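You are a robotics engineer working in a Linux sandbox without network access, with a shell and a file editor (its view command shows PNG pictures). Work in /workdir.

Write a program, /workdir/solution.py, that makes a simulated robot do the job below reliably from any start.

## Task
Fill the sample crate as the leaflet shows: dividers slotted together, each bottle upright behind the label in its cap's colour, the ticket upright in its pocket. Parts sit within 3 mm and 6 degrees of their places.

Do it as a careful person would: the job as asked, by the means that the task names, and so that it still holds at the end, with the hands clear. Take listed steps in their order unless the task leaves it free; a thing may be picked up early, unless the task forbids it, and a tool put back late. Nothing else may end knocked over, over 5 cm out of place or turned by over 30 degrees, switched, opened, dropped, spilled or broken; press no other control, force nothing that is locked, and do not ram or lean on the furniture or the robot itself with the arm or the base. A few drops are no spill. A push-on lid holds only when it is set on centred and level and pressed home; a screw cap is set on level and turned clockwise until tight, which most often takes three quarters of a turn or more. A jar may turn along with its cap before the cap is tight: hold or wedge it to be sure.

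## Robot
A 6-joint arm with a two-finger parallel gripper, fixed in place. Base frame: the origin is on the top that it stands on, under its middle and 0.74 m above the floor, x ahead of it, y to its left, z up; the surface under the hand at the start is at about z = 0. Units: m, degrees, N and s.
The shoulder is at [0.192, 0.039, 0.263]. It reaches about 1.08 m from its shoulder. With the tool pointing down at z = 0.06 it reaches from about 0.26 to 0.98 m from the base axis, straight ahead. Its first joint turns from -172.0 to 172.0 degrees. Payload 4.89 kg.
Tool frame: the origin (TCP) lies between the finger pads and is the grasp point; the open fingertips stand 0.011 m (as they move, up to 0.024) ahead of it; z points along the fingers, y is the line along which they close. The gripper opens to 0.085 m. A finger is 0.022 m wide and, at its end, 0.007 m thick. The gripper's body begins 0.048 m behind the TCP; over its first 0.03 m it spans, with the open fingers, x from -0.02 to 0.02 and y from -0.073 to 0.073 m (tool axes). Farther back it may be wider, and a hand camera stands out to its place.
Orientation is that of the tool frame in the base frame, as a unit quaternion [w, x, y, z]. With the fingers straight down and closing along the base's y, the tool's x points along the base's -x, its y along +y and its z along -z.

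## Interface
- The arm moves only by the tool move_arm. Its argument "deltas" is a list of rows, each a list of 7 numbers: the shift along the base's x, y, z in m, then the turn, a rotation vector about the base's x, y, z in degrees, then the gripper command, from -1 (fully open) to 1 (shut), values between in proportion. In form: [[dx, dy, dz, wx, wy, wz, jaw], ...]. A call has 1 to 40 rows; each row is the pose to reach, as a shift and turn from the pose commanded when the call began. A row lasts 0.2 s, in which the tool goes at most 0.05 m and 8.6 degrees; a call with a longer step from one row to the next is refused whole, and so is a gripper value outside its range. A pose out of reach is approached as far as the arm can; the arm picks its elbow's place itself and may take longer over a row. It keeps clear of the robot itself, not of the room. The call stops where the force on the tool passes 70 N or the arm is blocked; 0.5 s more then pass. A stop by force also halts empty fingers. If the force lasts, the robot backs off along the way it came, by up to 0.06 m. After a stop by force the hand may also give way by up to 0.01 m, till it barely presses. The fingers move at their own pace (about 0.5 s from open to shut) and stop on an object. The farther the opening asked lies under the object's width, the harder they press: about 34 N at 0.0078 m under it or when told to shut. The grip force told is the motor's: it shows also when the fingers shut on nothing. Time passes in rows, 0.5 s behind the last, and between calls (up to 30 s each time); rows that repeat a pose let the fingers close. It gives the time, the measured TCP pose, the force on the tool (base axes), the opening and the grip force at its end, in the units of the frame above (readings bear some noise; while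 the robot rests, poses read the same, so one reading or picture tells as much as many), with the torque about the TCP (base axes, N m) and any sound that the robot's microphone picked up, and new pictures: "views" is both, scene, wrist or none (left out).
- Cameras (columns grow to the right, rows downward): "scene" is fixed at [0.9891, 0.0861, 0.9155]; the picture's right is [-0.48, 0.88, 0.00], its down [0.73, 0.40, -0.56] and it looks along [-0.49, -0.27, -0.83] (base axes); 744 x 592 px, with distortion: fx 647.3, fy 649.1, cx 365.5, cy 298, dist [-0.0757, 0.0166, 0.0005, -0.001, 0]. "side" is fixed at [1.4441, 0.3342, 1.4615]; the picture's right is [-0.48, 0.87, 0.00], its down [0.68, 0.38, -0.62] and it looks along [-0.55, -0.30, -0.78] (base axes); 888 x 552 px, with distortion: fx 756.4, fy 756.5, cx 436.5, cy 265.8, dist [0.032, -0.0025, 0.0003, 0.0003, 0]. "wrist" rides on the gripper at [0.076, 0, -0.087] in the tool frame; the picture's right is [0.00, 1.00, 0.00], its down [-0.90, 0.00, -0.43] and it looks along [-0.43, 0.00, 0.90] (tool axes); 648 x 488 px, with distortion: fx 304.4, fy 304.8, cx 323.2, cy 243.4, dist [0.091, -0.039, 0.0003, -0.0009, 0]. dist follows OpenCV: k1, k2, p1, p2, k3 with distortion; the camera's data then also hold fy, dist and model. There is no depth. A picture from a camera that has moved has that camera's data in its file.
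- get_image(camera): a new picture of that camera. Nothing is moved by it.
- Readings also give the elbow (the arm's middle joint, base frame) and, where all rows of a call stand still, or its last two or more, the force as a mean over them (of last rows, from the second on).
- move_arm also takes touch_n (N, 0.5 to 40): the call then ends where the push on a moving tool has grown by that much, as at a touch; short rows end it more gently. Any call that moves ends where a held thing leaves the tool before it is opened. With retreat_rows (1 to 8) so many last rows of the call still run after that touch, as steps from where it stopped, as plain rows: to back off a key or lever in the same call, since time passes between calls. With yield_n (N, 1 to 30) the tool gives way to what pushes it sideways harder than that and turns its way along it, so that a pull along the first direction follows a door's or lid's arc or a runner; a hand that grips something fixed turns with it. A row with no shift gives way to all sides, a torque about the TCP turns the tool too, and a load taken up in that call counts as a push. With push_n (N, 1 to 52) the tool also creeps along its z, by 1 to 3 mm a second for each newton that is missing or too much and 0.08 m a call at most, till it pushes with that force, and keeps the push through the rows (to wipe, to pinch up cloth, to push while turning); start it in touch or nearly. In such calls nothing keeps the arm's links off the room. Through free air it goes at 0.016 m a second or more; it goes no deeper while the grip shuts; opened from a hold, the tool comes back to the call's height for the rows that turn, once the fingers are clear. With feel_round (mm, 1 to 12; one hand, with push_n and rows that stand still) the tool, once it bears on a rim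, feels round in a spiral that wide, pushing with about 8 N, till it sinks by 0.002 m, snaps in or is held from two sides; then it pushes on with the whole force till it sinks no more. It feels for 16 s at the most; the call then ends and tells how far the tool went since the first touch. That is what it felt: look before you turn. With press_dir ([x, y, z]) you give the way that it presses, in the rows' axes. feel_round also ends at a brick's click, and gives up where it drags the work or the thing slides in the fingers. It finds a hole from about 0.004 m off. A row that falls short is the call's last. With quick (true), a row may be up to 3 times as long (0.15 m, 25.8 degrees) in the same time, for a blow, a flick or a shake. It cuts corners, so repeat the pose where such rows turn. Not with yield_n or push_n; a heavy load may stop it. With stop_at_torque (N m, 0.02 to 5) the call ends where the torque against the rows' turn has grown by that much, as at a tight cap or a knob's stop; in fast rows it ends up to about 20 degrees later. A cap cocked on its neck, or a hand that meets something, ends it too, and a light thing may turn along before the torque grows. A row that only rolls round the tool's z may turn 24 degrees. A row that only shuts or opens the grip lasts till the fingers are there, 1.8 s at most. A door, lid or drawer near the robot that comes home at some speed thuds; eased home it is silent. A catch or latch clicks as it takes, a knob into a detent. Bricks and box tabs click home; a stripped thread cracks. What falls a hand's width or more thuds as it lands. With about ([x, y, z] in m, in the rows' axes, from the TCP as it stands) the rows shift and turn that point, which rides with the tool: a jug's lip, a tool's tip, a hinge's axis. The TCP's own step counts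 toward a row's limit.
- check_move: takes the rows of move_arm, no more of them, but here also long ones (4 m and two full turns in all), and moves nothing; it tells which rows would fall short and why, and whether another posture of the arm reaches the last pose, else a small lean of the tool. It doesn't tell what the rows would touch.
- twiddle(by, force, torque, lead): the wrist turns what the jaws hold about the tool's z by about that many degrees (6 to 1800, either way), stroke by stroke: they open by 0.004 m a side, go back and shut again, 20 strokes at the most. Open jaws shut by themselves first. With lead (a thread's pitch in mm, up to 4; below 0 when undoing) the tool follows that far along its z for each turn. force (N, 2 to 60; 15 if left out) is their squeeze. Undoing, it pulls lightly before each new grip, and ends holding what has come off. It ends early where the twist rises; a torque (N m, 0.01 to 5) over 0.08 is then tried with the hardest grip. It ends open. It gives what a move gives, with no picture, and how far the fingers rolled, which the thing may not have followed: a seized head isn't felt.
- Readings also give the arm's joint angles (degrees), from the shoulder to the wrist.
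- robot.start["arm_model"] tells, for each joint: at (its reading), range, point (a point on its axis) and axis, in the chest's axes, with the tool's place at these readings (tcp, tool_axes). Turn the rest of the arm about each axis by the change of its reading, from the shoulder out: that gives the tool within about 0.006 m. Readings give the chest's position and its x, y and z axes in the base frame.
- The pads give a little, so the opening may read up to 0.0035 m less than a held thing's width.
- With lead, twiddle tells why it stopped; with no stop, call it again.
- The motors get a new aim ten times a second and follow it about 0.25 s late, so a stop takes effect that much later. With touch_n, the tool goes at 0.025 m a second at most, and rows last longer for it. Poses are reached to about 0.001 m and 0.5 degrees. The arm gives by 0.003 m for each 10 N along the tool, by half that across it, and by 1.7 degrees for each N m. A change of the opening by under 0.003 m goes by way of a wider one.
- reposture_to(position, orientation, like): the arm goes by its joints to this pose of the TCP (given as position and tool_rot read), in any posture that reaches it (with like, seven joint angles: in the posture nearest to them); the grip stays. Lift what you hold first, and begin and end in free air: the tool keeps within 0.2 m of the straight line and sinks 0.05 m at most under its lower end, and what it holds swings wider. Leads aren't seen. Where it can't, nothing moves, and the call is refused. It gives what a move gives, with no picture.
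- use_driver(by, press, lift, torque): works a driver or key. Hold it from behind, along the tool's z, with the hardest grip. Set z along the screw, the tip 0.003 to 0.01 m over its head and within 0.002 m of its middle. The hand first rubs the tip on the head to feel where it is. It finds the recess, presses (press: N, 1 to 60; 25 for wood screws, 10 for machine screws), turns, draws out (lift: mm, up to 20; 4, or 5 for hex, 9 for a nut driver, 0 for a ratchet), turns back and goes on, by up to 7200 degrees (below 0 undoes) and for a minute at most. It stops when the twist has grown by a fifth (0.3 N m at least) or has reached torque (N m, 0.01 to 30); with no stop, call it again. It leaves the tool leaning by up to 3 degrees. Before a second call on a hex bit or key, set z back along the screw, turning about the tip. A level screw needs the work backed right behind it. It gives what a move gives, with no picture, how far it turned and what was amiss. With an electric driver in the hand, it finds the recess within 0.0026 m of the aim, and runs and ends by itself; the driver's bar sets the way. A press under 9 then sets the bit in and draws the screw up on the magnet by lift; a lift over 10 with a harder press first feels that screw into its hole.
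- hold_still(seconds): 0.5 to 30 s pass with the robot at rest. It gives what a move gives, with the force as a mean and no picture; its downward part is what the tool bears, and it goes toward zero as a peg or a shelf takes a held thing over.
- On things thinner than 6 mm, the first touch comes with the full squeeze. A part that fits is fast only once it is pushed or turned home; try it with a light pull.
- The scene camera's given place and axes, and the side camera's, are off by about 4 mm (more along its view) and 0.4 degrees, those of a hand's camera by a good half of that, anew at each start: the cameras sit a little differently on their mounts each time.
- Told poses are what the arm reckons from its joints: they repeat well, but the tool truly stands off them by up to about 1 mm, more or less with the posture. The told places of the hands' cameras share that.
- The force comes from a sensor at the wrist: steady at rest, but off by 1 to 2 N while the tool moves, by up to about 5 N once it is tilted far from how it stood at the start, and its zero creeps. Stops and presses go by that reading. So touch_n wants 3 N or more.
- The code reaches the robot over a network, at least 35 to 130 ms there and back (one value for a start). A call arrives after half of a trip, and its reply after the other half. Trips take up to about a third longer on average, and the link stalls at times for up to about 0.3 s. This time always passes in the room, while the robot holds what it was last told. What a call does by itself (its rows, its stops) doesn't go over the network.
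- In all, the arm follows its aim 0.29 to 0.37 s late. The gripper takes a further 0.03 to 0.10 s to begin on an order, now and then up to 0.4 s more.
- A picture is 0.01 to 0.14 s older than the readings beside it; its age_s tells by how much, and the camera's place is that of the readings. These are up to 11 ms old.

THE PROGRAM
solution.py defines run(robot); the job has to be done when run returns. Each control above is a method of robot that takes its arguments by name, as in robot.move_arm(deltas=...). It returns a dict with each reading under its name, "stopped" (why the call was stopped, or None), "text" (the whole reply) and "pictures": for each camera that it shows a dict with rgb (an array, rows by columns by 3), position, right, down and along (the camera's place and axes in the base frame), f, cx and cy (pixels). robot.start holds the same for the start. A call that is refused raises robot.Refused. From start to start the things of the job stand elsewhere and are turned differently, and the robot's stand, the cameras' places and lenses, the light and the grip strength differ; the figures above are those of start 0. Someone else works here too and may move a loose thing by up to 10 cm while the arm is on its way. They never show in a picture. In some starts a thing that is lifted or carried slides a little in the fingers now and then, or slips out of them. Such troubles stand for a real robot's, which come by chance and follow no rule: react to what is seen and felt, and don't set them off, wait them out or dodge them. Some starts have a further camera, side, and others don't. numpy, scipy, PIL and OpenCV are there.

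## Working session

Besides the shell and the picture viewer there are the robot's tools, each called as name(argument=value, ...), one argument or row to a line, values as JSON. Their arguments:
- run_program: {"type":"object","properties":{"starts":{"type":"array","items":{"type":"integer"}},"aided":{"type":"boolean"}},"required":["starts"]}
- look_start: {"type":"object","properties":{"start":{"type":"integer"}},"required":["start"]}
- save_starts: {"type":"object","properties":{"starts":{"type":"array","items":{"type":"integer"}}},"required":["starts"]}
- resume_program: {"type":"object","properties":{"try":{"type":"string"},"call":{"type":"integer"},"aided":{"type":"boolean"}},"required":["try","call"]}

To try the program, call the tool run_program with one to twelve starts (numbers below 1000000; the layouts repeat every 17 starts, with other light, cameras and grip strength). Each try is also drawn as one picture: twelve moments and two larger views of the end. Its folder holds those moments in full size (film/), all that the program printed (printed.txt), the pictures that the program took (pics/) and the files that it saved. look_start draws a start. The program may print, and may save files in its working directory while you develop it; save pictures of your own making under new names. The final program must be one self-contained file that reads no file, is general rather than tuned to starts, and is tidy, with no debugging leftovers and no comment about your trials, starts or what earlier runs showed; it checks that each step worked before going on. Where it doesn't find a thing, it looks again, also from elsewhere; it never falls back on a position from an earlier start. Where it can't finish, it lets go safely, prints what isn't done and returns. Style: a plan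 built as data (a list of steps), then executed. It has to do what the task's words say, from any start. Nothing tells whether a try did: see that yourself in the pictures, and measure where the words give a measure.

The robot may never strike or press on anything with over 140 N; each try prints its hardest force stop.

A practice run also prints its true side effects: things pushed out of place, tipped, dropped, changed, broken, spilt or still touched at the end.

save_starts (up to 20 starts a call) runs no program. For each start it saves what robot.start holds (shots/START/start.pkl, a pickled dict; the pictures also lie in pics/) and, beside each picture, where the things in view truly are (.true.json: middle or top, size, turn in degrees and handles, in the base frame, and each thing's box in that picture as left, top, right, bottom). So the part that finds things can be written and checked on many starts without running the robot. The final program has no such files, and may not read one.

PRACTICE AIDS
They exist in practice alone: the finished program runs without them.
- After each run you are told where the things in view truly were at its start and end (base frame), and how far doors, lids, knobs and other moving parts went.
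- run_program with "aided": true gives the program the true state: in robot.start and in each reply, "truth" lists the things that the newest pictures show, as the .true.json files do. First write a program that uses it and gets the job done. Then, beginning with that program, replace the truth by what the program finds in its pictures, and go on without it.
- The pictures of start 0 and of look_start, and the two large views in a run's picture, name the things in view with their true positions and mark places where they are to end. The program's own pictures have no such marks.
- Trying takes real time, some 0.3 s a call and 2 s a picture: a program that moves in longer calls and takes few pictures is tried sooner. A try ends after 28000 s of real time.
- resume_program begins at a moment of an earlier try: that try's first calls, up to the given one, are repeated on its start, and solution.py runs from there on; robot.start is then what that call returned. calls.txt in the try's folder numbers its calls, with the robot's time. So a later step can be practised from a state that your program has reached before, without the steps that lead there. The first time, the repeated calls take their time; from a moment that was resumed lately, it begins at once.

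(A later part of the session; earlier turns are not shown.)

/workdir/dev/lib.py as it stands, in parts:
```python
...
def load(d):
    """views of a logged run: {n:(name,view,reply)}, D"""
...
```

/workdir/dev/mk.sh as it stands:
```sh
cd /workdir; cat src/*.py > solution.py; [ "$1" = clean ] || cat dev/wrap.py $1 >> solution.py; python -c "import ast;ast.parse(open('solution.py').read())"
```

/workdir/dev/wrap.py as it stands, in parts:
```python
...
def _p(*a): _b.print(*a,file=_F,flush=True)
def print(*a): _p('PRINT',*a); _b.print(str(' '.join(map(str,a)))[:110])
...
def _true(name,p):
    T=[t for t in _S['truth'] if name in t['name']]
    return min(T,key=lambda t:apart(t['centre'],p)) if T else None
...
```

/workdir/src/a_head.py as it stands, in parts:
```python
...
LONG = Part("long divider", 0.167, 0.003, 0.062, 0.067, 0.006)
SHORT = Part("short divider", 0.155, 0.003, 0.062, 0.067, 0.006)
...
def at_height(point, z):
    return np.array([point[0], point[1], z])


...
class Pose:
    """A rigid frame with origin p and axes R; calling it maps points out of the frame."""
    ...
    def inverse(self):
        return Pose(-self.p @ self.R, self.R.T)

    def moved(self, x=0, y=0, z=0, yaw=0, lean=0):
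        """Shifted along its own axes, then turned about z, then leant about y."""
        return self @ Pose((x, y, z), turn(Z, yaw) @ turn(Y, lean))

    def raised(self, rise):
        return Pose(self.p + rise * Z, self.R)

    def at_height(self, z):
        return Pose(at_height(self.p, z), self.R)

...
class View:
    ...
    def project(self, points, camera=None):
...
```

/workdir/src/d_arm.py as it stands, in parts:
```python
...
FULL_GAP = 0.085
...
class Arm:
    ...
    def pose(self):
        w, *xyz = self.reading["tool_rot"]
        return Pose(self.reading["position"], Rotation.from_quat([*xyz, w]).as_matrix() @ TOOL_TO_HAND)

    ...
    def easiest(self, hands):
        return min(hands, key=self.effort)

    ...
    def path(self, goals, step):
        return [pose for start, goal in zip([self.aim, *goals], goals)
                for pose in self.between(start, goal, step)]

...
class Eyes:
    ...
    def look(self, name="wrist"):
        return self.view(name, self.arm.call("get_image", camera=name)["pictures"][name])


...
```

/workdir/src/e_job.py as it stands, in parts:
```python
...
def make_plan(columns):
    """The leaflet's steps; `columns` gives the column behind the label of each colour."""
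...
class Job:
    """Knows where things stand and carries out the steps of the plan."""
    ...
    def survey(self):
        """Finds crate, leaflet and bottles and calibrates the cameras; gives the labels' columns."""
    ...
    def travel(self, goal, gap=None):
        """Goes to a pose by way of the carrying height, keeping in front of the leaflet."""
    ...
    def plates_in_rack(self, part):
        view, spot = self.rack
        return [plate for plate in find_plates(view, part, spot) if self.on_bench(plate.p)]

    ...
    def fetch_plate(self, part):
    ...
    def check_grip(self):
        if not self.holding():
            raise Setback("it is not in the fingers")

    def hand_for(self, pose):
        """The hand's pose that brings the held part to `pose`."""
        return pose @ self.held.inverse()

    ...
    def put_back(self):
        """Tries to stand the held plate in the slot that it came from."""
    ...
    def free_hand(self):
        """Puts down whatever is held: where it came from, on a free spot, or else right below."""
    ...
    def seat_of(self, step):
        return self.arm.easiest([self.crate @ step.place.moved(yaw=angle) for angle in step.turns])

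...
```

run_program(
  starts=[28,29,30,31,32,33,34,35,36,37],
  aided=true,
)

```text
start 28: the program ran to its end; ended at 471 s after 289 calls; force stops 0; side effects: none; picture: runs/014_start28/film.png
truly, at the start (base frame, m): long divider middle [0.86, -0.325, 0.036], turned -180.0 degrees; short divider middle [0.86, -0.245, 0.036], turned -180.0 degrees; long divider middle [0.86, -0.365, 0.036], turned -180.0 degrees; short divider middle [0.86, -0.285, 0.037], turned 180.0 degrees; lot ticket middle [0.86, -0.206, 0.04], turned -180.0 degrees; white-capped bottle middle [0.325, -0.274, 0.044], turned -20.0 degrees; white-capped bottle middle [0.512, -0.132, 0.044], turned 170.0 degrees; white-capped bottle middle [0.273, -0.459, 0.044], turned 109.0 degrees; blue-capped bottle middle [0.279, -0.102, 0.044], turned -73.0 degrees; blue-capped bottle middle [0.4, -0.35, 0.044], turned 60.0 degrees; blue-capped bottle middle [0.364, -0.183, 0.044], turned -104.0 degrees; red-capped bottle middle [0.407, -0.264, 0.044], turned -37.0 degrees; red-capped bottle middle [0.31, -0.385, 0.044], turned 90.0 degrees; red-capped bottle middle [0.253, -0.204, 0.044], turned -9.0 degrees; leaflet middle [0.57, -0.51, 0.133], turned 176.0 degrees
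truly, at the end (base frame, m): long divider middle [0.599, -0.301, 0.036], turned 180.0 degrees; short divider middle [0.571, -0.275, 0.036], turned 90.0 degrees; long divider middle [0.6, -0.248, 0.036], turned 180.0 degrees; short divider middle [0.628, -0.275, 0.036], turned 90.0 degrees; lot ticket middle [0.509, -0.275, 0.053], turned 90.0 degrees; white-capped bottle middle [0.657, -0.276, 0.049], turned 146.0 degrees; white-capped bottle middle [0.656, -0.329, 0.049], turned -159.0 degrees; white-capped bottle middle [0.657, -0.222, 0.049], turned -144.0 degrees; blue-capped bottle middle [0.599, -0.221, 0.049], turned -87.0 degrees; blue-capped bottle middle [0.599, -0.328, 0.049], turned 122.0 degrees; blue-capped bottle middle [0.599, -0.276, 0.049], turned -41.0 degrees; red-capped bottle middle [0.543, -0.328, 0.049], turned 25.0 degrees; red-capped bottle middle [0.543, -0.275, 0.049], turned 166.0 degrees; red-capped bottle middle [0.542, -0.221, 0.049], turned 68.0 degrees; sample crate middle [0.596, -0.274, 0.028], turned -180.0 degrees; leaflet middle [0.57, -0.51, 0.133], turned 176.0 degrees

start 29: the program ran to its end; ended at 480 s after 309 calls; force stops 0; side effects: none; picture: runs/014_start29/film.png
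truly, at the start (base frame, m): long divider middle [0.325, -0.29, 0.036], turned -90.0 degrees; short divider middle [0.245, -0.29, 0.036], turned -90.0 degrees; long divider middle [0.365, -0.29, 0.036], turned -90.0 degrees; short divider middle [0.285, -0.29, 0.037], turned -90.0 degrees; lot ticket middle [0.206, -0.29, 0.04], turned -90.0 degrees; white-capped bottle middle [0.274, -0.825, 0.044], turned 70.0 degrees; white-capped bottle middle [0.129, -0.704, 0.044], turned -69.0 degrees; white-capped bottle middle [0.439, -0.857, 0.044], turned -138.0 degrees; blue-capped bottle middle [0.166, -0.941, 0.044], turned -32.0 degrees; blue-capped bottle middle [0.436, -0.725, 0.044], turned 173.0 degrees; blue-capped bottle middle [0.103, -0.83, 0.044], turned -45.0 degrees; red-capped bottle middle [0.213, -0.7, 0.044], turned 4.0 degrees; red-capped bottle middle [0.295, -0.744, 0.044], turned 176.0 degrees; red-capped bottle middle [0.31, -0.913, 0.044], turned 85.0 degrees; leaflet middle [0.529, -0.44, 0.133], turned -94.0 degrees
truly, at the end (base frame, m): long divider middle [0.3, -0.549, 0.036], turned -90.0 degrees; short divider middle [0.273, -0.578, 0.036], turned 0.0 degrees; long divider middle [0.247, -0.549, 0.036], turned -90.0 degrees; short divider middle [0.274, -0.521, 0.036], turned 0.0 degrees; lot ticket middle [0.274, -0.638, 0.053], turned 0.0 degrees; white-capped bottle middle [0.273, -0.493, 0.049], turned 24.0 degrees; white-capped bottle middle [0.328, -0.492, 0.049], turned -100.0 degrees; white-capped bottle middle [0.22, -0.493, 0.049], turned -160.0 degrees; blue-capped bottle middle [0.22, -0.549, 0.049], turned -18.0 degrees; blue-capped bottle middle [0.328, -0.549, 0.049], turned 111.0 degrees; blue-capped bottle middle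 [0.275, -0.549, 0.049], turned -77.0 degrees; red-capped bottle middle [0.327, -0.606, 0.049], turned -13.0 degrees; red-capped bottle middle [0.274, -0.607, 0.049], turned 129.0 degrees; red-capped bottle middle [0.219, -0.605, 0.049], turned 84.0 degrees; sample crate middle [0.274, -0.552, 0.028], turned -90.0 degrees; leaflet middle [0.529, -0.44, 0.133], turned -94.0 degrees

start 30: the program ran to its end; ended at 464 s after 294 calls; force stops 0; side effects: none; picture: runs/014_start30/film.png
truly, at the start (base frame, m): long divider middle [0.325, -0.29, 0.036], turned -90.0 degrees; short divider middle [0.245, -0.29, 0.036], turned -90.0 degrees; long divider middle [0.365, -0.29, 0.036], turned -90.0 degrees; short divider middle [0.285, -0.29, 0.037], turned -90.0 degrees; lot ticket middle [0.206, -0.29, 0.04], turned -90.0 degrees; white-capped bottle middle [0.277, -0.826, 0.044], turned 69.0 degrees; white-capped bottle middle [0.148, -0.727, 0.044], turned 27.0 degrees; white-capped bottle middle [0.393, -0.94, 0.044], turned -149.0 degrees; blue-capped bottle middle [0.113, -0.838, 0.044], turned 24.0 degrees; blue-capped bottle middle [0.362, -0.745, 0.044], turned 153.0 degrees; blue-capped bottle middle [0.058, -0.721, 0.044], turned -80.0 degrees; red-capped bottle middle [0.282, -0.715, 0.044], turned 8.0 degrees; red-capped bottle middle [0.354, -0.837, 0.044], turned -162.0 degrees; red-capped bottle middle [0.216, -0.949, 0.044], turned 81.0 degrees
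truly, at the end (base frame, m): long divider middle [0.301, -0.549, 0.036], turned -90.0 degrees; short divider middle [0.273, -0.578, 0.036], turned 0.0 degrees; long divider middle [0.247, -0.549, 0.036], turned -90.0 degrees; short divider middle [0.275, -0.52, 0.036], turned 0.0 degrees; lot ticket middle [0.274, -0.638, 0.053], turned 0.0 degrees; white-capped bottle middle [0.274, -0.493, 0.049], turned 22.0 degrees; white-capped bottle middle [0.327, -0.492, 0.049], turned -5.0 degrees; white-capped bottle middle [0.22, -0.493, 0.049], turned -136.0 degrees; blue-capped bottle middle [0.221, -0.549, 0.049], turned -5.0 degrees; blue-capped bottle middle [0.328, -0.55, 0.049], turned 106.0 degrees; blue-capped bottle middle [0.275, -0.549, 0.049], turned -112.0 degrees; red-capped bottle middle [0.328, -0.606, 0.049], turned -39.0 degrees; red-capped bottle middle [0.275, -0.607, 0.049], turned 151.0 degrees; red-capped bottle middle [0.221, -0.606, 0.049], turned 106.0 degrees; sample crate middle [0.274, -0.552, 0.028], turned -90.0 degrees; leaflet middle [0.521, -0.596, 0.133], turned -93.0 degrees

start 31: the program ran to its end; ended at 460 s after 280 calls; force stops 0; side effects: none; picture: runs/014_start31/film.png
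truly, at the start (base frame, m): long divider middle [0.86, -0.325, 0.036], turned -180.0 degrees; short divider middle [0.86, -0.245, 0.036], turned -180.0 degrees; long divider middle [0.86, -0.365, 0.036], turned -180.0 degrees; short divider middle [0.86, -0.285, 0.037], turned 180.0 degrees; lot ticket middle [0.86, -0.206, 0.04], turned -180.0 degrees; white-capped bottle middle [0.325, -0.274, 0.044], turned -20.0 degrees; white-capped bottle middle [0.445, -0.093, 0.044], turned 180.0 degrees; white-capped bottle middle [0.243, -0.408, 0.044], turned 166.0 degrees; blue-capped bottle middle [0.239, -0.185, 0.044], turned -135.0 degrees; blue-capped bottle middle [0.423, -0.39, 0.044], turned 46.0 degrees; blue-capped bottle middle [0.379, -0.193, 0.044], turned -123.0 degrees; red-capped bottle middle [0.417, -0.29, 0.044], turned -64.0 degrees; red-capped bottle middle [0.339, -0.395, 0.044], turned 94.0 degrees; red-capped bottle middle [0.214, -0.295, 0.044], turned -5.0 degrees; sample crate middle [0.597, -0.275, 0.028], turned -180.0 degrees; leaflet middle [0.678, -0.553, 0.133], turned 178.0 degrees
truly, at the end (base frame, m): long divider middle [0.599, -0.301, 0.036], turned 180.0 degrees; short divider middle [0.57, -0.273, 0.036], turned 90.0 degrees; long divider middle [0.599, -0.248, 0.036], turned 180.0 degrees; short divider middle [0.628, -0.275, 0.036], turned 90.0 degrees; lot ticket middle [0.509, -0.274, 0.053], turned 90.0 degrees; white-capped bottle middle [0.656, -0.275, 0.049], turned 57.0 degrees; white-capped bottle middle [0.656, -0.327, 0.049], turned -133.0 degrees; white-capped bottle middle [0.656, -0.221, 0.049], turned -103.0 degrees; blue-capped bottle middle [0.598, -0.221, 0.049], turned -103.0 degrees; blue-capped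 bottle middle [0.599, -0.329, 0.049], turned 109.0 degrees; blue-capped bottle middle [0.599, -0.274, 0.049], turned -62.0 degrees; red-capped bottle middle [0.542, -0.327, 0.049], turned -3.0 degrees; red-capped bottle middle [0.541, -0.275, 0.049], turned 171.0 degrees; red-capped bottle middle [0.543, -0.22, 0.049], turned 87.0 degrees; sample crate middle [0.596, -0.274, 0.028], turned 180.0 degrees; leaflet middle [0.678, -0.553, 0.133], turned 178.0 degrees

start 32: the program ran to its end; ended at 427 s after 265 calls; force stops 0; side effects: none; picture: runs/014_start32/film.png
truly, at the start (base frame, m): long divider middle [0.86, -0.275, 0.036], turned -180.0 degrees; short divider middle [0.86, -0.195, 0.036], turned -180.0 degrees; long divider middle [0.86, -0.315, 0.036], turned -180.0 degrees; short divider middle [0.86, -0.235, 0.037], turned 180.0 degrees; lot ticket middle [0.86, -0.156, 0.04], turned -180.0 degrees; white-capped bottle middle [0.325, -0.224, 0.044], turned -20.0 degrees; white-capped bottle middle [0.48, -0.044, 0.044], turned -150.0 degrees; white-capped bottle middle [0.225, -0.388, 0.044], turned 120.0 degrees; blue-capped bottle middle [0.341, -0.053, 0.044], turned -94.0 degrees; blue-capped bottle middle [0.449, -0.317, 0.044], turned 63.0 degrees; blue-capped bottle middle [0.305, -0.141, 0.044], turned -157.0 degrees; red-capped bottle middle [0.392, -0.133, 0.044], turned -24.0 degrees; red-capped bottle middle [0.339, -0.329, 0.044], turned 88.0 degrees; red-capped bottle middle [0.201, -0.288, 0.044], turned 60.0 degrees; sample crate middle [0.597, -0.225, 0.028], turned -180.0 degrees; leaflet middle [0.492, -0.492, 0.133], turned -176.0 degrees
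truly, at the end (base frame, m): long divider middle [0.599, -0.251, 0.036], turned 180.0 degrees; short divider middle [0.571, -0.223, 0.036], turned 90.0 degrees; long divider middle [0.599, -0.198, 0.036], turned 180.0 degrees; short divider middle [0.628, -0.224, 0.036], turned 90.0 degrees; lot ticket middle [0.51, -0.224, 0.053], turned 90.0 degrees; white-capped bottle middle [0.657, -0.225, 0.049], turned 57.0 degrees; white-capped bottle middle [0.657, -0.277, 0.049], turned -120.0 degrees; white-capped bottle middle [0.656, -0.171, 0.049], turned -148.0 degrees; blue-capped bottle middle [0.599, -0.171, 0.049], turned -50.0 degrees; blue-capped bottle middle [0.599, -0.278, 0.049], turned 126.0 degrees; blue-capped bottle middle [0.599, -0.225, 0.049], turned -95.0 degrees; red-capped bottle middle [0.542, -0.277, 0.049], turned 23.0 degrees; red-capped bottle middle [0.542, -0.224, 0.049], turned 165.0 degrees; red-capped bottle middle [0.543, -0.17, 0.049], turned 146.0 degrees; sample crate middle [0.596, -0.224, 0.028], turned 180.0 degrees; leaflet middle [0.492, -0.492, 0.133], turned -176.0 degrees

start 33: the program ran to its end; ended at 454 s after 294 calls; force stops 0; side effects: none; picture: runs/014_start33/film.png
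truly, at the start (base frame, m): long divider middle [0.435, 0.025, 0.036], turned -45.0 degrees; short divider middle [0.378, -0.032, 0.036], turned -45.0 degrees; long divider middle [0.463, 0.053, 0.036], turned -45.0 degrees; short divider middle [0.406, -0.004, 0.037], turned -45.0 degrees; lot ticket middle [0.351, -0.059, 0.04], turned -45.0 degrees; white-capped bottle middle [0.777, -0.39, 0.044], turned 115.0 degrees; white-capped bottle middle [0.556, -0.421, 0.044], turned -53.0 degrees; white-capped bottle middle [0.952, -0.325, 0.044], turned -96.0 degrees; blue-capped bottle middle [0.716, -0.572, 0.044], turned 28.0 degrees; blue-capped bottle middle [0.773, -0.265, 0.044], turned -145.0 degrees; blue-capped bottle middle [0.683, -0.462, 0.044], turned 1.0 degrees; red-capped bottle middle [0.697, -0.327, 0.044], turned 53.0 degrees; red-capped bottle middle [0.823, -0.331, 0.044], turned -142.0 degrees; red-capped bottle middle [0.886, -0.389, 0.044], turned 151.0 degrees; leaflet middle [0.725, 0.034, 0.133], turned -41.0 degrees; sample crate middle [0.586, -0.197, 0.028], turned -45.0 degrees
truly, at the end (base frame, m): long divider middle [0.601, -0.175, 0.036], turned -45.0 degrees; short divider middle [0.602, -0.215, 0.036], turned 45.0 degrees; long divider middle [0.563, -0.213, 0.036], turned -45.0 degrees; short divider middle [0.562, -0.174, 0.036], turned 45.0 degrees; lot ticket middle [0.647, -0.259, 0.053], turned 45.0 degrees; white-capped bottle middle [0.542, -0.154, 0.049], turned 68.0 degrees; white-capped bottle middle [0.58, -0.116, 0.049], turned -84.0 degrees; white-capped bottle middle [0.505, -0.191, 0.049], turned -99.0 degrees; blue-capped bottle middle [0.544, -0.232, 0.049], turned -3.0 degrees; blue-capped bottle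 middle [0.619, -0.157, 0.049], turned 168.0 degrees; blue-capped bottle middle [0.582, -0.194, 0.049], turned -31.0 degrees; red-capped bottle middle [0.66, -0.197, 0.049], turned 6.0 degrees; red-capped bottle middle [0.622, -0.235, 0.049], turned 171.0 degrees; red-capped bottle middle [0.585, -0.272, 0.049], turned 134.0 degrees; sample crate middle [0.584, -0.197, 0.028], turned -45.0 degrees; leaflet middle [0.725, 0.034, 0.133], turned -41.0 degrees

start 34: the program ran to its end; ended at 425 s after 283 calls; force stops 0; side effects: none; picture: runs/014_start34/film.png
truly, at the start (base frame, m): long divider middle [0.81, -0.325, 0.036], turned -180.0 degrees; short divider middle [0.81, -0.245, 0.036], turned -180.0 degrees; long divider middle [0.81, -0.365, 0.036], turned -180.0 degrees; short divider middle [0.81, -0.285, 0.037], turned 180.0 degrees; lot ticket middle [0.81, -0.206, 0.04], turned -180.0 degrees; white-capped bottle middle [0.275, -0.274, 0.044], turned -20.0 degrees; white-capped bottle middle [0.473, -0.077, 0.044], turned 149.0 degrees; white-capped bottle middle [0.224, -0.451, 0.044], turned 104.0 degrees; blue-capped bottle middle [0.335, -0.107, 0.044], turned -100.0 degrees; blue-capped bottle middle [0.392, -0.364, 0.044], turned 64.0 degrees; blue-capped bottle middle [0.26, -0.186, 0.044], turned -129.0 degrees; red-capped bottle middle [0.374, -0.243, 0.044], turned -88.0 degrees; red-capped bottle middle [0.317, -0.403, 0.044], turned 88.0 degrees; red-capped bottle middle [0.175, -0.255, 0.044], turned -7.0 degrees; sample crate middle [0.547, -0.275, 0.028], turned -180.0 degrees
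truly, at the end (base frame, m): long divider middle [0.549, -0.301, 0.036], turned 180.0 degrees; short divider middle [0.52, -0.274, 0.036], turned 90.0 degrees; long divider middle [0.549, -0.248, 0.036], turned 180.0 degrees; short divider middle [0.577, -0.275, 0.036], turned 90.0 degrees; lot ticket middle [0.459, -0.275, 0.053], turned 90.0 degrees; white-capped bottle middle [0.607, -0.275, 0.049], turned 57.0 degrees; white-capped bottle middle [0.607, -0.328, 0.049], turned -179.0 degrees; white-capped bottle middle [0.606, -0.222, 0.049], turned -160.0 degrees; blue-capped bottle middle [0.549, -0.274, 0.049], turned -53.0 degrees; blue-capped bottle middle [0.549, -0.329, 0.049], turned 126.0 degrees; blue-capped bottle middle [0.55, -0.222, 0.049], turned -68.0 degrees; red-capped bottle middle [0.492, -0.328, 0.049], turned -26.0 degrees; red-capped bottle middle [0.492, -0.275, 0.049], turned 165.0 degrees; red-capped bottle middle [0.491, -0.22, 0.049], turned 129.0 degrees; sample crate middle [0.546, -0.274, 0.028], turned 180.0 degrees; leaflet middle [0.615, -0.546, 0.133], turned -178.0 degrees

start 35: the program ran to its end; ended at 482 s after 310 calls; force stops 0; side effects: none; picture: runs/014_start35/film.png
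truly, at the start (base frame, m): long divider middle [0.325, -0.29, 0.036], turned -90.0 degrees; short divider middle [0.245, -0.29, 0.036], turned -90.0 degrees; long divider middle [0.365, -0.29, 0.036], turned -90.0 degrees; short divider middle [0.285, -0.29, 0.037], turned -90.0 degrees; lot ticket middle [0.206, -0.29, 0.04], turned -90.0 degrees; white-capped bottle middle [0.274, -0.825, 0.044], turned 70.0 degrees; white-capped bottle middle [0.167, -0.739, 0.044], turned -73.0 degrees; white-capped bottle middle [0.406, -0.924, 0.044], turned -142.0 degrees; blue-capped bottle middle [0.076, -0.797, 0.044], turned -6.0 degrees; blue-capped bottle middle [0.353, -0.726, 0.044], turned 148.0 degrees; blue-capped bottle middle [0.154, -0.845, 0.044], turned -57.0 degrees; red-capped bottle middle [0.25, -0.721, 0.044], turned 43.0 degrees; red-capped bottle middle [0.351, -0.815, 0.044], turned -167.0 degrees; red-capped bottle middle [0.26, -0.915, 0.044], turned 125.0 degrees; sample crate middle [0.275, -0.553, 0.028], turned -90.0 degrees; leaflet middle [0.505, -0.64, 0.133], turned -88.0 degrees
truly, at the end (base frame, m): long divider middle [0.301, -0.55, 0.036], turned -90.0 degrees; short divider middle [0.274, -0.578, 0.036], turned 0.0 degrees; long divider middle [0.247, -0.55, 0.036], turned -90.0 degrees; short divider middle [0.274, -0.521, 0.036], turned 0.0 degrees; lot ticket middle [0.274, -0.64, 0.053], turned 0.0 degrees; white-capped bottle middle [0.275, -0.494, 0.049], turned 23.0 degrees; white-capped bottle middle [0.327, -0.493, 0.049], turned -106.0 degrees; white-capped bottle middle [0.22, -0.493, 0.049], turned -144.0 degrees; blue-capped bottle middle [0.274, -0.55, 0.049], turned -38.0 degrees; blue-capped bottle middle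 [0.328, -0.55, 0.049], turned 101.0 degrees; blue-capped bottle middle [0.22, -0.55, 0.049], turned 53.0 degrees; red-capped bottle middle [0.327, -0.608, 0.049], turned -4.0 degrees; red-capped bottle middle [0.274, -0.607, 0.049], turned 145.0 degrees; red-capped bottle middle [0.219, -0.606, 0.049], turned 123.0 degrees; sample crate middle [0.274, -0.553, 0.028], turned -90.0 degrees; leaflet middle [0.505, -0.64, 0.133], turned -88.0 degrees

start 36: the program ran to its end; ended at 382 s after 328 calls; force stops 0; side effects: none; picture: runs/014_start36/film.png
truly, at the start (base frame, m): long divider middle [0.86, -0.275, 0.036], turned -180.0 degrees; short divider middle [0.86, -0.195, 0.036], turned -180.0 degrees; long divider middle [0.86, -0.315, 0.036], turned -180.0 degrees; short divider middle [0.86, -0.235, 0.037], turned 180.0 degrees; lot ticket middle [0.86, -0.156, 0.04], turned -180.0 degrees; white-capped bottle middle [0.326, -0.222, 0.044], turned -18.0 degrees; white-capped bottle middle [0.493, -0.039, 0.044], turned -176.0 degrees; white-capped bottle middle [0.33, -0.434, 0.044], turned 134.0 degrees; blue-capped bottle middle [0.238, -0.154, 0.044], turned -92.0 degrees; blue-capped bottle middle [0.41, -0.3, 0.044], turned 67.0 degrees; blue-capped bottle middle [0.419, -0.111, 0.044], turned -174.0 degrees; red-capped bottle middle [0.419, -0.22, 0.044], turned -49.0 degrees; red-capped bottle middle [0.284, -0.317, 0.044], turned 108.0 degrees; red-capped bottle middle [0.243, -0.226, 0.044], turned 18.0 degrees; leaflet middle [0.615, -0.473, 0.133], turned -176.0 degrees; sample crate middle [0.597, -0.225, 0.028], turned -180.0 degrees
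truly, at the end (base frame, m): long divider middle [0.6, -0.252, 0.036], turned -180.0 degrees; short divider middle [0.862, -0.227, 0.026], turned -178.0 degrees; long divider middle [0.599, -0.2, 0.036], turned -180.0 degrees; short divider middle [0.862, -0.265, 0.024], turned -180.0 degrees; lot ticket middle [0.86, -0.156, 0.04], turned -180.0 degrees; white-capped bottle middle [0.326, -0.222, 0.044], turned -18.0 degrees; white-capped bottle middle [0.493, -0.039, 0.044], turned -176.0 degrees; white-capped bottle middle [0.33, -0.434, 0.044], turned 134.0 degrees; blue-capped bottle middle [0.238, -0.154, 0.044], turned -92.0 degrees; blue-capped bottle middle [0.41, -0.3, 0.044], turned 67.0 degrees; blue-capped bottle middle [0.419, -0.111, 0.044], turned -174.0 degrees; red-capped bottle middle [0.419, -0.22, 0.044], turned -49.0 degrees; red-capped bottle middle [0.284, -0.317, 0.044], turned 108.0 degrees; red-capped bottle middle [0.243, -0.226, 0.044], turned 18.0 degrees; sample crate middle [0.596, -0.226, 0.028], turned -180.0 degrees; leaflet middle [0.615, -0.473, 0.133], turned -176.0 degrees
short divider: stopped in row 3: the held thing left the tool; the commanded pose is now the measured one
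short divider: stopped in row 7: the held thing left the tool; the commanded pose is now the measured one
short divider: stopped in row 7: the held thing left the tool; the commanded pose is now the measured one
short divider: no standing short divider is to be seen
short divider: no standing short divider is to be seen
short divider: no standing short divider is to be seen
Stopped because the short divider could not be placed. Not done: short divider, short divider, white-capped bo

start 37: the program ran to its end; ended at 450 s after 295 calls; force stops 0; side effects: none; picture: runs/014_start37/film.png
truly, at the start (base frame, m): long divider middle [0.802, 0.414, 0.036], turned -135.0 degrees; short divider middle [0.746, 0.47, 0.036], turned -135.0 degrees; long divider middle [0.831, 0.386, 0.036], turned -135.0 degrees; short divider middle [0.774, 0.442, 0.037], turned -135.0 degrees; lot ticket middle [0.719, 0.498, 0.04], turned -135.0 degrees; white-capped bottle middle [0.388, 0.071, 0.044], turned 25.0 degrees; white-capped bottle middle [0.352, 0.314, 0.044], turned -145.0 degrees; white-capped bottle middle [0.421, -0.086, 0.044], turned -38.0 degrees; blue-capped bottle middle [0.261, 0.161, 0.044], turned -49.0 degrees; blue-capped bottle middle [0.502, 0.062, 0.044], turned 79.0 degrees; blue-capped bottle middle [0.4, 0.21, 0.044], turned -57.0 degrees; red-capped bottle middle [0.463, 0.168, 0.044], turned -17.0 degrees; red-capped bottle middle [0.528, -0.035, 0.044], turned 177.0 degrees; red-capped bottle middle [0.326, 0.006, 0.044], turned 48.0 degrees; sample crate middle [0.581, 0.263, 0.028], turned -135.0 degrees; leaflet middle [0.833, 0.161, 0.133], turned -136.0 degrees
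truly, at the end (base frame, m): long divider middle [0.602, 0.246, 0.036], turned -135.0 degrees; short divider middle [0.563, 0.245, 0.036], turned 135.0 degrees; long divider middle [0.564, 0.284, 0.036], turned -135.0 degrees; short divider middle [0.603, 0.285, 0.036], turned 135.0 degrees; lot ticket middle [0.519, 0.2, 0.053], turned 135.0 degrees; white-capped bottle middle [0.624, 0.306, 0.049], turned 102.0 degrees; white-capped bottle middle [0.662, 0.268, 0.049], turned -113.0 degrees; white-capped bottle middle [0.586, 0.343, 0.049], turned 53.0 degrees; blue-capped bottle middle [0.546, 0.303, 0.049], turned -47.0 degrees; blue-capped bottle middle [0.583, 0.265, 0.049], turned 141.0 degrees; blue-capped bottle middle [0.621, 0.228, 0.049], turned -9.0 degrees; red-capped bottle middle [0.58, 0.188, 0.049], turned 30.0 degrees; red-capped bottle middle [0.543, 0.225, 0.049], turned -106.0 degrees; red-capped bottle middle [0.505, 0.263, 0.049], turned 111.0 degrees; sample crate middle [0.581, 0.263, 0.028], turned -135.0 degrees; leaflet middle [0.833, 0.161, 0.133], turned -136.0 degrees
```

```bash
cd /workdir && python -W ignore dev/ev.py 014 | cut -c1-260
```

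```text
28 div 1.0/0 bot 2.1/0 tic 1.0/0 | seen 0.2 1.0 -1.4 | t 470.9 SET_D=1 LOOK_=1 False=9
29 div 1.4/0 bot 2.1/0 tic 0.8/2 | seen 0.4 1.7 -1.1 | t 480.5 SET_D=3 False=9
30 div 1.4/0 bot 1.8/0 tic 0.8/0 | seen 0.5 1.0 -1.8 | t 463.7 SET_D=2 False=9
31 div 1.4/0 bot 2.1/0 tic 0.2/0 | seen 0.5 1.0 -1.7 | t 460.3 SET_D=1 False=9
32 div 1.0/0 bot 1.1/0 tic 0.8/1 | seen 0.4 1.0 -1.5 | t 427.4 False=9 slide#28 long divi [-0. -0. -5.] tilt0 slide#29 long divi [ 0. -1. -9.] tilt0
33 div 1.1/0 bot 1.5/0 tic 1.7/2 | seen 0.5 1.0 -1.8 | t 453.7 SET_D=2 False=9
34 div 1.4/0 bot 2.1/0 tic 1.0/0 | seen 0.6 1.3 -1.3 | t 425.2 SET_D=1 False=9
35 div 0.7/0 bot 2.1/0 tic 0.2/1 | seen 0.6 1.7 -1.4 | t 482.4 SET_D=2 LOOK_=2 False=9
36 div 291.2/85 bot 290.4/0 tic 358.0/3 | seen inf | t 381.6 LOOK_=6 PUSH_=2 short divider: stopped in row 3: the held thing left t short divider: stopped in row 7: the held thing left t short divider: stopped in row 7: the held thing left t
37 div 0.9/0 bot 0.8/0 tic 1.7/3 | seen 0.6 1.7 -1.8 | t 450.3 SET_D=2 False=9
```

```bash
cd /workdir && cat > dev/w9.py <<'E'
from lib import *
d,name,a,b=sys.argv[1],sys.argv[2],int(sys.argv[3]),int(sys.argv[4])
D=pickle.load(open(d+'/log.pkl','rb')); C=Pose(*D['crate'])
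for n,k,r in D['log']:
    if k!='move_arm' or not a<=n<=b: continue
    q=C.inverse()(r['position'])
    if q[2]>.16 and r['finger_gap']>.05 or (r['finger_gap']<.0005 and q[2]>.2): continue
    print(n,r['time'],*np.round(q*1000,1),'gap',r['finger_gap'],r['grasp_force'],r['contact_force'],*[f"| {np.round(C.inverse()(t['centre'])*1000).astype(int)} t{t['tilt']}" for t in r['truth'] if name in t['name']],(r['stopped'] or '')[8:17],r.get('sound',''))
E
python dev/w9.py runs/014_start36 short 38 115; python - <<'E'
import sys; sys.path.append('dev')
from lib import *
V,D=load('runs/014_start36'); C=Pose(*D['crate'])
ns=[n for n,(c,mk,r,last) in V.items() if c=='wrist' and C.inverse()(last['position'])[0]<-.15]
print(ns)
a=V[ns[-1]][1]().picture['rgb'][60:420,100:560,::-1]
n=[n for n in V if V[n][0]=='scene'][-1]; v=V[n][1](); x,y=v.project(C([-.26,0,.02])).astype(int)
b=cv2.resize(np.pad(v.picture['rgb'][...,::-1],((120,120),(120,120),(0,0)))[y:y+240,x:x+240],(360,360))
cv2.imwrite('v/a.png',np.hstack([a,b]))
E
```

```text
40 70.6 -259.9 49.9 127.5 gap 0.0305 0.0 [-0.2, -0.1, 0.8] | [-260  -30   36] t0 | [-260   10   37] t0  
42 72.9 -260.7 89.7 126.9 gap 0.0305 0.0 [-0.3, -0.3, 0.5] | [-260  -30   36] t0 | [-260   10   37] t0  
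44 74.3 -260.9 90.5 103.0 gap 0.0205 0.0 [-0.2, -0.4, 0.3] | [-260  -30   36] t0 | [-260   10   37] t0  
45 76.2 -260.2 90.2 73.0 gap 0.0205 0.0 [-0.1, -0.3, -0.1] | [-260  -30   36] t0 | [-260   10   37] t0  
46 77.4 -260.3 90.3 73.1 gap 0.0027 30.6 [-0.3, 0.5, 0.0] | [-260  -30   36] t0 | [-260   10   37] t0  
47 78.5 -260.5 90.4 102.7 gap 0.0027 31.0 [0.2, -0.6, 0.0] | [-260  -30   36] t0 | [-260   10   37] t0  
48 81.9 -0.0 -26.7 148.7 gap 0.0027 30.8 [-0.4, -0.9, 0.6] | [-260  -30   36] t0 | [-260   10   37] t0  
50 83.0 3.4 -27.2 136.8 gap 0.0027 30.4 [0.1, -0.5, -0.1] | [-260  -30   36] t0 | [-260   10   37] t0  
51 84.8 2.9 -27.1 123.0 gap 0.0027 30.7 [-0.6, -0.3, 0.0] | [-260  -30   36] t0 | [-260   10   37] t0  
52 89.7 0.9 -27.9 108.3 gap 0.0027 30.8 [1.3, 0.2, 0.7] | [-260  -30   36] t0 | [-260   10   37] t0  
53 90.8 0.6 -26.8 107.1 gap 0.0027 31.1 [-0.7, 0.6, 0.1] | [-260  -30   36] t0 | [-260   10   37] t0  
54 93.9 0.6 -26.7 72.8 gap 0.0027 31.0 [0.2, -0.5, 0.9] | [-260  -30   36] t0 | [-260   10   37] t0 in row 11 
55 95.0 0.6 -26.7 72.7 gap 0.02 0.1 [-0.1, -0.5, 0.4] | [-260  -30   36] t0 | [-260   10   37] t0  
56 96.6 0.6 -26.9 123.0 gap 0.02 0.1 [-0.4, -0.5, -0.3] | [-260  -30   36] t0 | [-260   10   37] t0  
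59 105.2 -267.5 9.5 127.2 gap 0.0305 0.1 [-0.6, -0.7, -0.2] | [-260  -30   36] t0 | [-260   10   37] t0  
61 106.7 -261.5 10.1 103.0 gap 0.0205 0.0 [-0.5, -0.7, 0.2] | [-260  -30   36] t0 | [-260   10   37] t0  
62 108.6 -261.2 10.5 73.6 gap 0.0205 0.0 [-0.6, -0.1, 0.3] | [-260  -30   36] t0 | [-260   10   37] t0  
63 109.7 -261.2 10.2 73.2 gap 0.0027 30.4 [-0.9, 0.1, 0.1] | [-260  -30   36] t0 | [-260   10   37] t0  
64 110.9 -260.8 10.2 102.6 gap 0.0013 3.3 [-0.3, -0.3, -0.5] | [-260  -30   36] t0 | [-261   11   37] t1  
65 112.0 -262.3 10.8 136.0 gap 0.0 28.7 [-0.2, -0.3, 0.4] | [-260  -30   36] t0 | [-261   10   37] t0 in row 3: 
73 122.0 -28.3 30.1 158.5 gap 0.0853 0.0 [-0.6, -0.2, 0.0] | [-260  -30   36] t0 | [-261   10   37] t0  
75 126.4 -267.0 9.3 125.8 gap 0.03 0.0 [-0.5, 0.1, 0.2] | [-260  -30   36] t0 | [-261   10   37] t0  
77 127.7 -261.3 10.5 101.9 gap 0.02 0.1 [-0.1, -0.3, 0.1] | [-260  -30   36] t0 | [-261   10   37] t0  
78 129.7 -261.8 10.7 72.2 gap 0.02 0.1 [-0.2, -0.4, 0.3] | [-260  -30   36] t0 | [-261   10   37] t0  
79 130.8 -261.8 10.3 72.1 gap 0.0027 30.6 [-0.5, 0.6, -0.1] | [-260  -30   36] t0 | [-261   10   37] t0  
80 132.2 -261.4 10.1 101.9 gap 0.0027 30.7 [-0.3, -0.8, -0.6] | [-260  -30   36] t0 | [-261   10   67] t0  
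88 142.5 -28.8 29.8 159.8 gap 0.0853 0.0 [-0.1, -0.5, 0.1] | [-260  -30   36] t0 | [-262   40   24] t90  
90 147.0 -267.5 9.1 127.0 gap 0.0305 0.0 [-0.7, -0.2, 0.6] | [-260  -30   36] t0 | [-262   40   24] t90  
92 149.3 -267.2 -31.1 126.3 gap 0.0305 0.1 [-0.4, -0.7, 0.2] | [-260  -30   36] t0 | [-262   40   24] t90  
94 150.7 -260.6 -30.2 102.4 gap 0.0205 0.1 [-0.2, -0.2, 0.4] | [-260  -30   36] t0 | [-262   40   24] t90  
95 152.6 -261.4 -30.1 72.8 gap 0.0205 0.0 [-0.4, -0.4, 0.0] | [-260  -30   36] t0 | [-262   40   24] t90  
96 153.7 -261.4 -30.1 72.7 gap 0.0027 30.1 [-0.1, -0.3, 0.0] | [-260  -30   36] t0 | [-262   40   24] t90  
97 155.1 -261.3 -30.1 103.1 gap 0.0027 30.3 [0.1, -0.3, -0.4] | [-260  -30   66] t0 | [-262   40   24] t90  
107 170.0 -267.3 8.7 127.5 gap 0.0305 0.0 [-0.5, 0.1, -0.2] | [-262    2   26] t85 | [-262   40   24] t90  
109 172.3 -267.4 -30.7 126.5 gap 0.03 0.2 [-0.4, -0.2, 0.5] | [-262    2   26] t85 | [-262   40   24] t90  
[22, 24, 41, 43, 60, 70, 76, 85, 91, 93, 102, 108, 110, 114, 118, 121, 124, 128, 132, 138, 142, 146, 152, 156, 160, 166, 170, 174, 178, 186, 190, 193, 196, 200, 204, 210, 214, 218, 224, 228, 232, 238, 242, 246, 250, 258, 262, 265, 268, 272, 276, 282, 286, 290, 296, 300, 304, 310, 314, 318, 322]
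```

View /workdir/v/a.png

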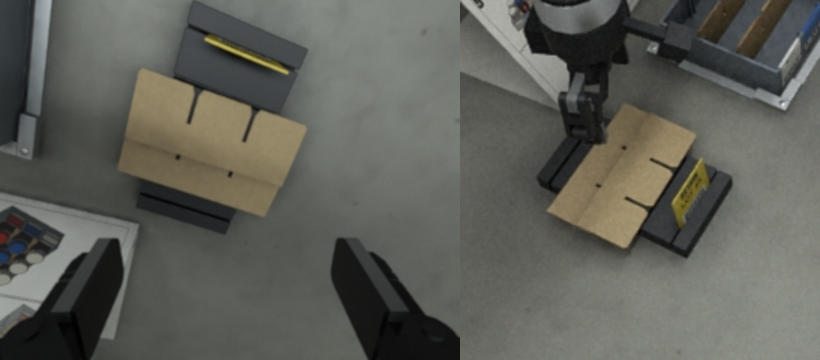

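```bash
cd /workdir && cp -r src dev/src_v2 && cat > dev/inj3.py <<'E'

for _q in (LONG,SHORT): object.__setattr__(_q,'grip',-.012)
def _run(robot):
    job=Job(robot); plan=make_plan(job.survey()); a=job.arm
    for i in range(24):
        st=plan[(2,0)[i%2]]; part=st.part
        try:
            if job.rack: 
                job.travel(a.easiest([Pose(at_height(job.rack[1],.21),job.crate.R).moved(yaw=y) for y in (0,180)]),gap=FULL_GAP); job.rack=(job.eyes.look(),job.rack[1])
                if not job.plates_in_rack(part): continue
            job.fetch_plate(part); job.travel(job.hand_for(job.seat_of(st).raised(.09))); job.travel(job.hand_for(job.source.raised(.06))); job.check_grip()
            t=_true(part.name,a.pose.p); z=a.pose.inverse()(t['centre'])[2]+.031
            _p('SLIDE',round((job.held.p[2]-z)*1000),t['tilt']); job.held=Pose(z*Z); job.put_back()
        except Setback as e:
            _p('SLIDE out',str(e)[:30]); job.free_hand()
E
sh dev/mk.sh dev/inj3.py
```

```text
(no output)
```

run_program(
  starts=[36,32,6],
  aided=true,
)

```text
start 36: the program ran to its end; ended at 674 s after 367 calls; force stops 0; side effects: none; picture: runs/015_start36/film.png
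truly, at the start (base frame, m): long divider middle [0.86, -0.275, 0.036], turned -180.0 degrees; short divider middle [0.86, -0.195, 0.036], turned -180.0 degrees; long divider middle [0.86, -0.315, 0.036], turned -180.0 degrees; short divider middle [0.86, -0.235, 0.037], turned 180.0 degrees; lot ticket middle [0.86, -0.156, 0.04], turned -180.0 degrees; white-capped bottle middle [0.326, -0.222, 0.044], turned -18.0 degrees; white-capped bottle middle [0.493, -0.039, 0.044], turned -176.0 degrees; white-capped bottle middle [0.33, -0.434, 0.044], turned 134.0 degrees; blue-capped bottle middle [0.238, -0.154, 0.044], turned -92.0 degrees; blue-capped bottle middle [0.41, -0.3, 0.044], turned 67.0 degrees; blue-capped bottle middle [0.419, -0.111, 0.044], turned -174.0 degrees; red-capped bottle middle [0.419, -0.22, 0.044], turned -49.0 degrees; red-capped bottle middle [0.284, -0.317, 0.044], turned 108.0 degrees; red-capped bottle middle [0.243, -0.226, 0.044], turned 18.0 degrees; leaflet middle [0.615, -0.473, 0.133], turned -176.0 degrees; sample crate middle [0.597, -0.225, 0.028], turned -180.0 degrees
truly, at the end (base frame, m): long divider middle [0.859, -0.295, 0.044], turned 180.0 degrees; short divider middle [0.861, -0.195, 0.036], turned 180.0 degrees; long divider middle [0.86, -0.316, 0.036], turned 180.0 degrees; short divider middle [0.859, -0.235, 0.037], turned 180.0 degrees; lot ticket middle [0.86, -0.155, 0.04], turned -180.0 degrees; white-capped bottle middle [0.326, -0.222, 0.044], turned -18.0 degrees; white-capped bottle middle [0.493, -0.039, 0.044], turned -176.0 degrees; white-capped bottle middle [0.33, -0.434, 0.044], turned 134.0 degrees; blue-capped bottle middle [0.238, -0.154, 0.044], turned -92.0 degrees; blue-capped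 bottle middle [0.41, -0.3, 0.044], turned 67.0 degrees; blue-capped bottle middle [0.419, -0.111, 0.044], turned -174.0 degrees; red-capped bottle middle [0.419, -0.22, 0.044], turned -49.0 degrees; red-capped bottle middle [0.284, -0.317, 0.044], turned 108.0 degrees; red-capped bottle middle [0.243, -0.226, 0.044], turned 18.0 degrees; sample crate middle [0.597, -0.225, 0.028], turned -180.0 degrees; leaflet middle [0.615, -0.473, 0.133], turned -176.0 degrees

start 32: the program ran to its end; ended at 178 s after 121 calls; force stops 0; side effects: none; picture: runs/015_start32/film.png
truly, at the start (base frame, m): long divider middle [0.86, -0.275, 0.036], turned -180.0 degrees; short divider middle [0.86, -0.195, 0.036], turned -180.0 degrees; long divider middle [0.86, -0.315, 0.036], turned -180.0 degrees; short divider middle [0.86, -0.235, 0.037], turned 180.0 degrees; lot ticket middle [0.86, -0.156, 0.04], turned -180.0 degrees; white-capped bottle middle [0.325, -0.224, 0.044], turned -20.0 degrees; white-capped bottle middle [0.48, -0.044, 0.044], turned -150.0 degrees; white-capped bottle middle [0.225, -0.388, 0.044], turned 120.0 degrees; blue-capped bottle middle [0.341, -0.053, 0.044], turned -94.0 degrees; blue-capped bottle middle [0.449, -0.317, 0.044], turned 63.0 degrees; blue-capped bottle middle [0.305, -0.141, 0.044], turned -157.0 degrees; red-capped bottle middle [0.392, -0.133, 0.044], turned -24.0 degrees; red-capped bottle middle [0.339, -0.329, 0.044], turned 88.0 degrees; red-capped bottle middle [0.201, -0.288, 0.044], turned 60.0 degrees; sample crate middle [0.597, -0.225, 0.028], turned -180.0 degrees; leaflet middle [0.492, -0.492, 0.133], turned -176.0 degrees
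truly, at the end (base frame, m): long divider middle [0.86, -0.295, 0.044], turned -180.0 degrees; short divider middle [0.861, -0.215, 0.044], turned -180.0 degrees; long divider middle [0.86, -0.316, 0.036], turned -180.0 degrees; short divider middle [0.86, -0.236, 0.037], turned -180.0 degrees; lot ticket middle [0.86, -0.154, 0.04], turned -180.0 degrees; white-capped bottle middle [0.325, -0.224, 0.044], turned -20.0 degrees; white-capped bottle middle [0.48, -0.044, 0.044], turned -150.0 degrees; white-capped bottle middle [0.225, -0.388, 0.044], turned 120.0 degrees; blue-capped bottle middle [0.341, -0.053, 0.044], turned -94.0 degrees; blue-capped bottle middle [0.449, -0.317, 0.044], turned 63.0 degrees; blue-capped bottle middle [0.305, -0.141, 0.044], turned -157.0 degrees; red-capped bottle middle [0.392, -0.133, 0.044], turned -24.0 degrees; red-capped bottle middle [0.339, -0.329, 0.044], turned 88.0 degrees; red-capped bottle middle [0.201, -0.288, 0.044], turned 60.0 degrees; sample crate middle [0.597, -0.225, 0.028], turned -180.0 degrees; leaflet middle [0.492, -0.492, 0.133], turned -176.0 degrees

start 6: the program ran to its end; ended at 174 s after 120 calls; force stops 0; side effects: none; picture: runs/015_start6/film.png
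truly, at the start (base frame, m): long divider middle [0.81, -0.325, 0.036], turned -180.0 degrees; short divider middle [0.81, -0.245, 0.036], turned -180.0 degrees; long divider middle [0.81, -0.365, 0.036], turned -180.0 degrees; short divider middle [0.81, -0.285, 0.037], turned 180.0 degrees; lot ticket middle [0.81, -0.206, 0.04], turned -180.0 degrees; white-capped bottle middle [0.275, -0.274, 0.044], turned -20.0 degrees; white-capped bottle middle [0.376, -0.198, 0.044], turned 177.0 degrees; white-capped bottle middle [0.158, -0.422, 0.044], turned -94.0 degrees; blue-capped bottle middle [0.196, -0.17, 0.044], turned -106.0 degrees; blue-capped bottle middle [0.404, -0.348, 0.044], turned 86.0 degrees; blue-capped bottle middle [0.288, -0.145, 0.044], turned -131.0 degrees; red-capped bottle middle [0.37, -0.274, 0.044], turned -43.0 degrees; red-capped bottle middle [0.289, -0.356, 0.044], turned 76.0 degrees; red-capped bottle middle [0.189, -0.331, 0.044], turned -178.0 degrees; leaflet middle [0.549, -0.528, 0.133], turned 174.0 degrees; sample crate middle [0.547, -0.275, 0.028], turned -180.0 degrees
truly, at the end (base frame, m): long divider middle [0.81, -0.345, 0.044], turned -180.0 degrees; short divider middle [0.809, -0.265, 0.044], turned 180.0 degrees; long divider middle [0.81, -0.366, 0.036], turned -180.0 degrees; short divider middle [0.81, -0.286, 0.037], turned -180.0 degrees; lot ticket middle [0.81, -0.206, 0.04], turned -180.0 degrees; white-capped bottle middle [0.275, -0.274, 0.044], turned -20.0 degrees; white-capped bottle middle [0.376, -0.198, 0.044], turned 177.0 degrees; white-capped bottle middle [0.158, -0.422, 0.044], turned -94.0 degrees; blue-capped bottle middle [0.196, -0.17, 0.044], turned -106.0 degrees; blue-capped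 bottle middle [0.404, -0.348, 0.044], turned 86.0 degrees; blue-capped bottle middle [0.288, -0.145, 0.044], turned -131.0 degrees; red-capped bottle middle [0.37, -0.274, 0.044], turned -43.0 degrees; red-capped bottle middle [0.289, -0.356, 0.044], turned 76.0 degrees; red-capped bottle middle [0.189, -0.331, 0.044], turned -178.0 degrees; sample crate middle [0.547, -0.275, 0.028], turned -180.0 degrees; leaflet middle [0.549, -0.528, 0.133], turned 174.0 degrees
```

```bash
cd /workdir && for s in 36 32 6; do grep SLIDE runs/015_start$s/log.txt | cut -c7- | tr '\n' '|'; echo; done
```

```text
2 0|4 0|29 0|0 0|4 0|-1 0|3 0|0 0|-1 0|0 0|5 0|0 0|4 0|0 0|0 0|0 0|0 0|0 0|0 0|
-1 0|0 0|6 0|
-1 0|0 0|0 0|
```

```bash
cd /workdir && python dev/w9.py runs/015_start32 long 44 60 | cut -c1-150
```

```text
44 77.1 -260.6 50.2 55.0 gap 0.0029 29.4 [0.1, -0.6, 0.5] | [-260   52   36] t0 | [-260   92   36] t0  
45 78.5 -260.5 50.3 84.9 gap 0.0029 29.4 [-1.1, 0.0, -0.5] | [-260   52   66] t0 | [-260   92   36] t0  
46 81.8 -0.2 26.1 145.2 gap 0.0029 29.9 [0.1, 0.0, 0.1] | [  0  27 126] t0 | [-260   92   36] t0  
47 85.0 -261.0 49.9 114.9 gap 0.0029 29.7 [0.0, -0.2, 0.1] | [-260   52   96] t0 | [-260   92   36] t0  
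48 87.1 -260.8 49.9 94.8 gap 0.0029 29.8 [-0.5, 0.6, -0.1] | [-260   51   76] t0 | [-260   92   36] t0  
49 88.0 -260.7 49.6 84.9 gap 0.0029 29.9 [0.4, -0.1, 0.2] | [-260   51   66] t0 | [-260   92   36] t0  
50 90.5 -260.7 49.6 72.0 gap 0.0029 29.9 [-0.3, 0.4, 0.8] | [-260   51   53] t0 | [-260   92   36] t0 in row 9: 
51 91.5 -260.1 50.5 84.9 gap 0.0029 29.7 [0.3, -0.4, -0.3] | [-259   52   66] t0 | [-260   92   36] t0  
52 93.9 -260.3 51.0 72.0 gap 0.0029 30.1 [-0.4, 0.3, 1.4] | [-260   53   53] t0 | [-260   92   36] t0 in row 9: 
53 94.9 -260.3 49.0 84.8 gap 0.0029 29.4 [-0.1, -0.2, -0.9] | [-260   51   66] t0 | [-260   92   36] t0  
54 97.2 -260.3 48.7 72.1 gap 0.0029 29.8 [-0.4, 0.1, 0.5] | [-260   51   53] t0 | [-260   92   36] t0 in row 9: 
55 98.1 -260.4 51.3 84.9 gap 0.0029 30.0 [-0.5, -0.5, -0.6] | [-260   53   66] t0 | [-260   92   36] t0  
56 100.5 -260.6 51.5 72.1 gap 0.0029 30.3 [0.3, 0.2, 0.4] | [-260   53   53] t0 | [-260   92   36] t0 in row 9: 
57 101.4 -260.4 48.9 84.9 gap 0.0029 30.2 [-0.1, -0.5, 0.0] | [-260   51   66] t0 | [-260   92   36] t0  
58 103.9 -260.7 49.1 72.1 gap 0.0029 29.7 [0.4, -0.4, 0.5] | [-260   51   53] t0 | [-260   92   36] t0 in row 9: 
```

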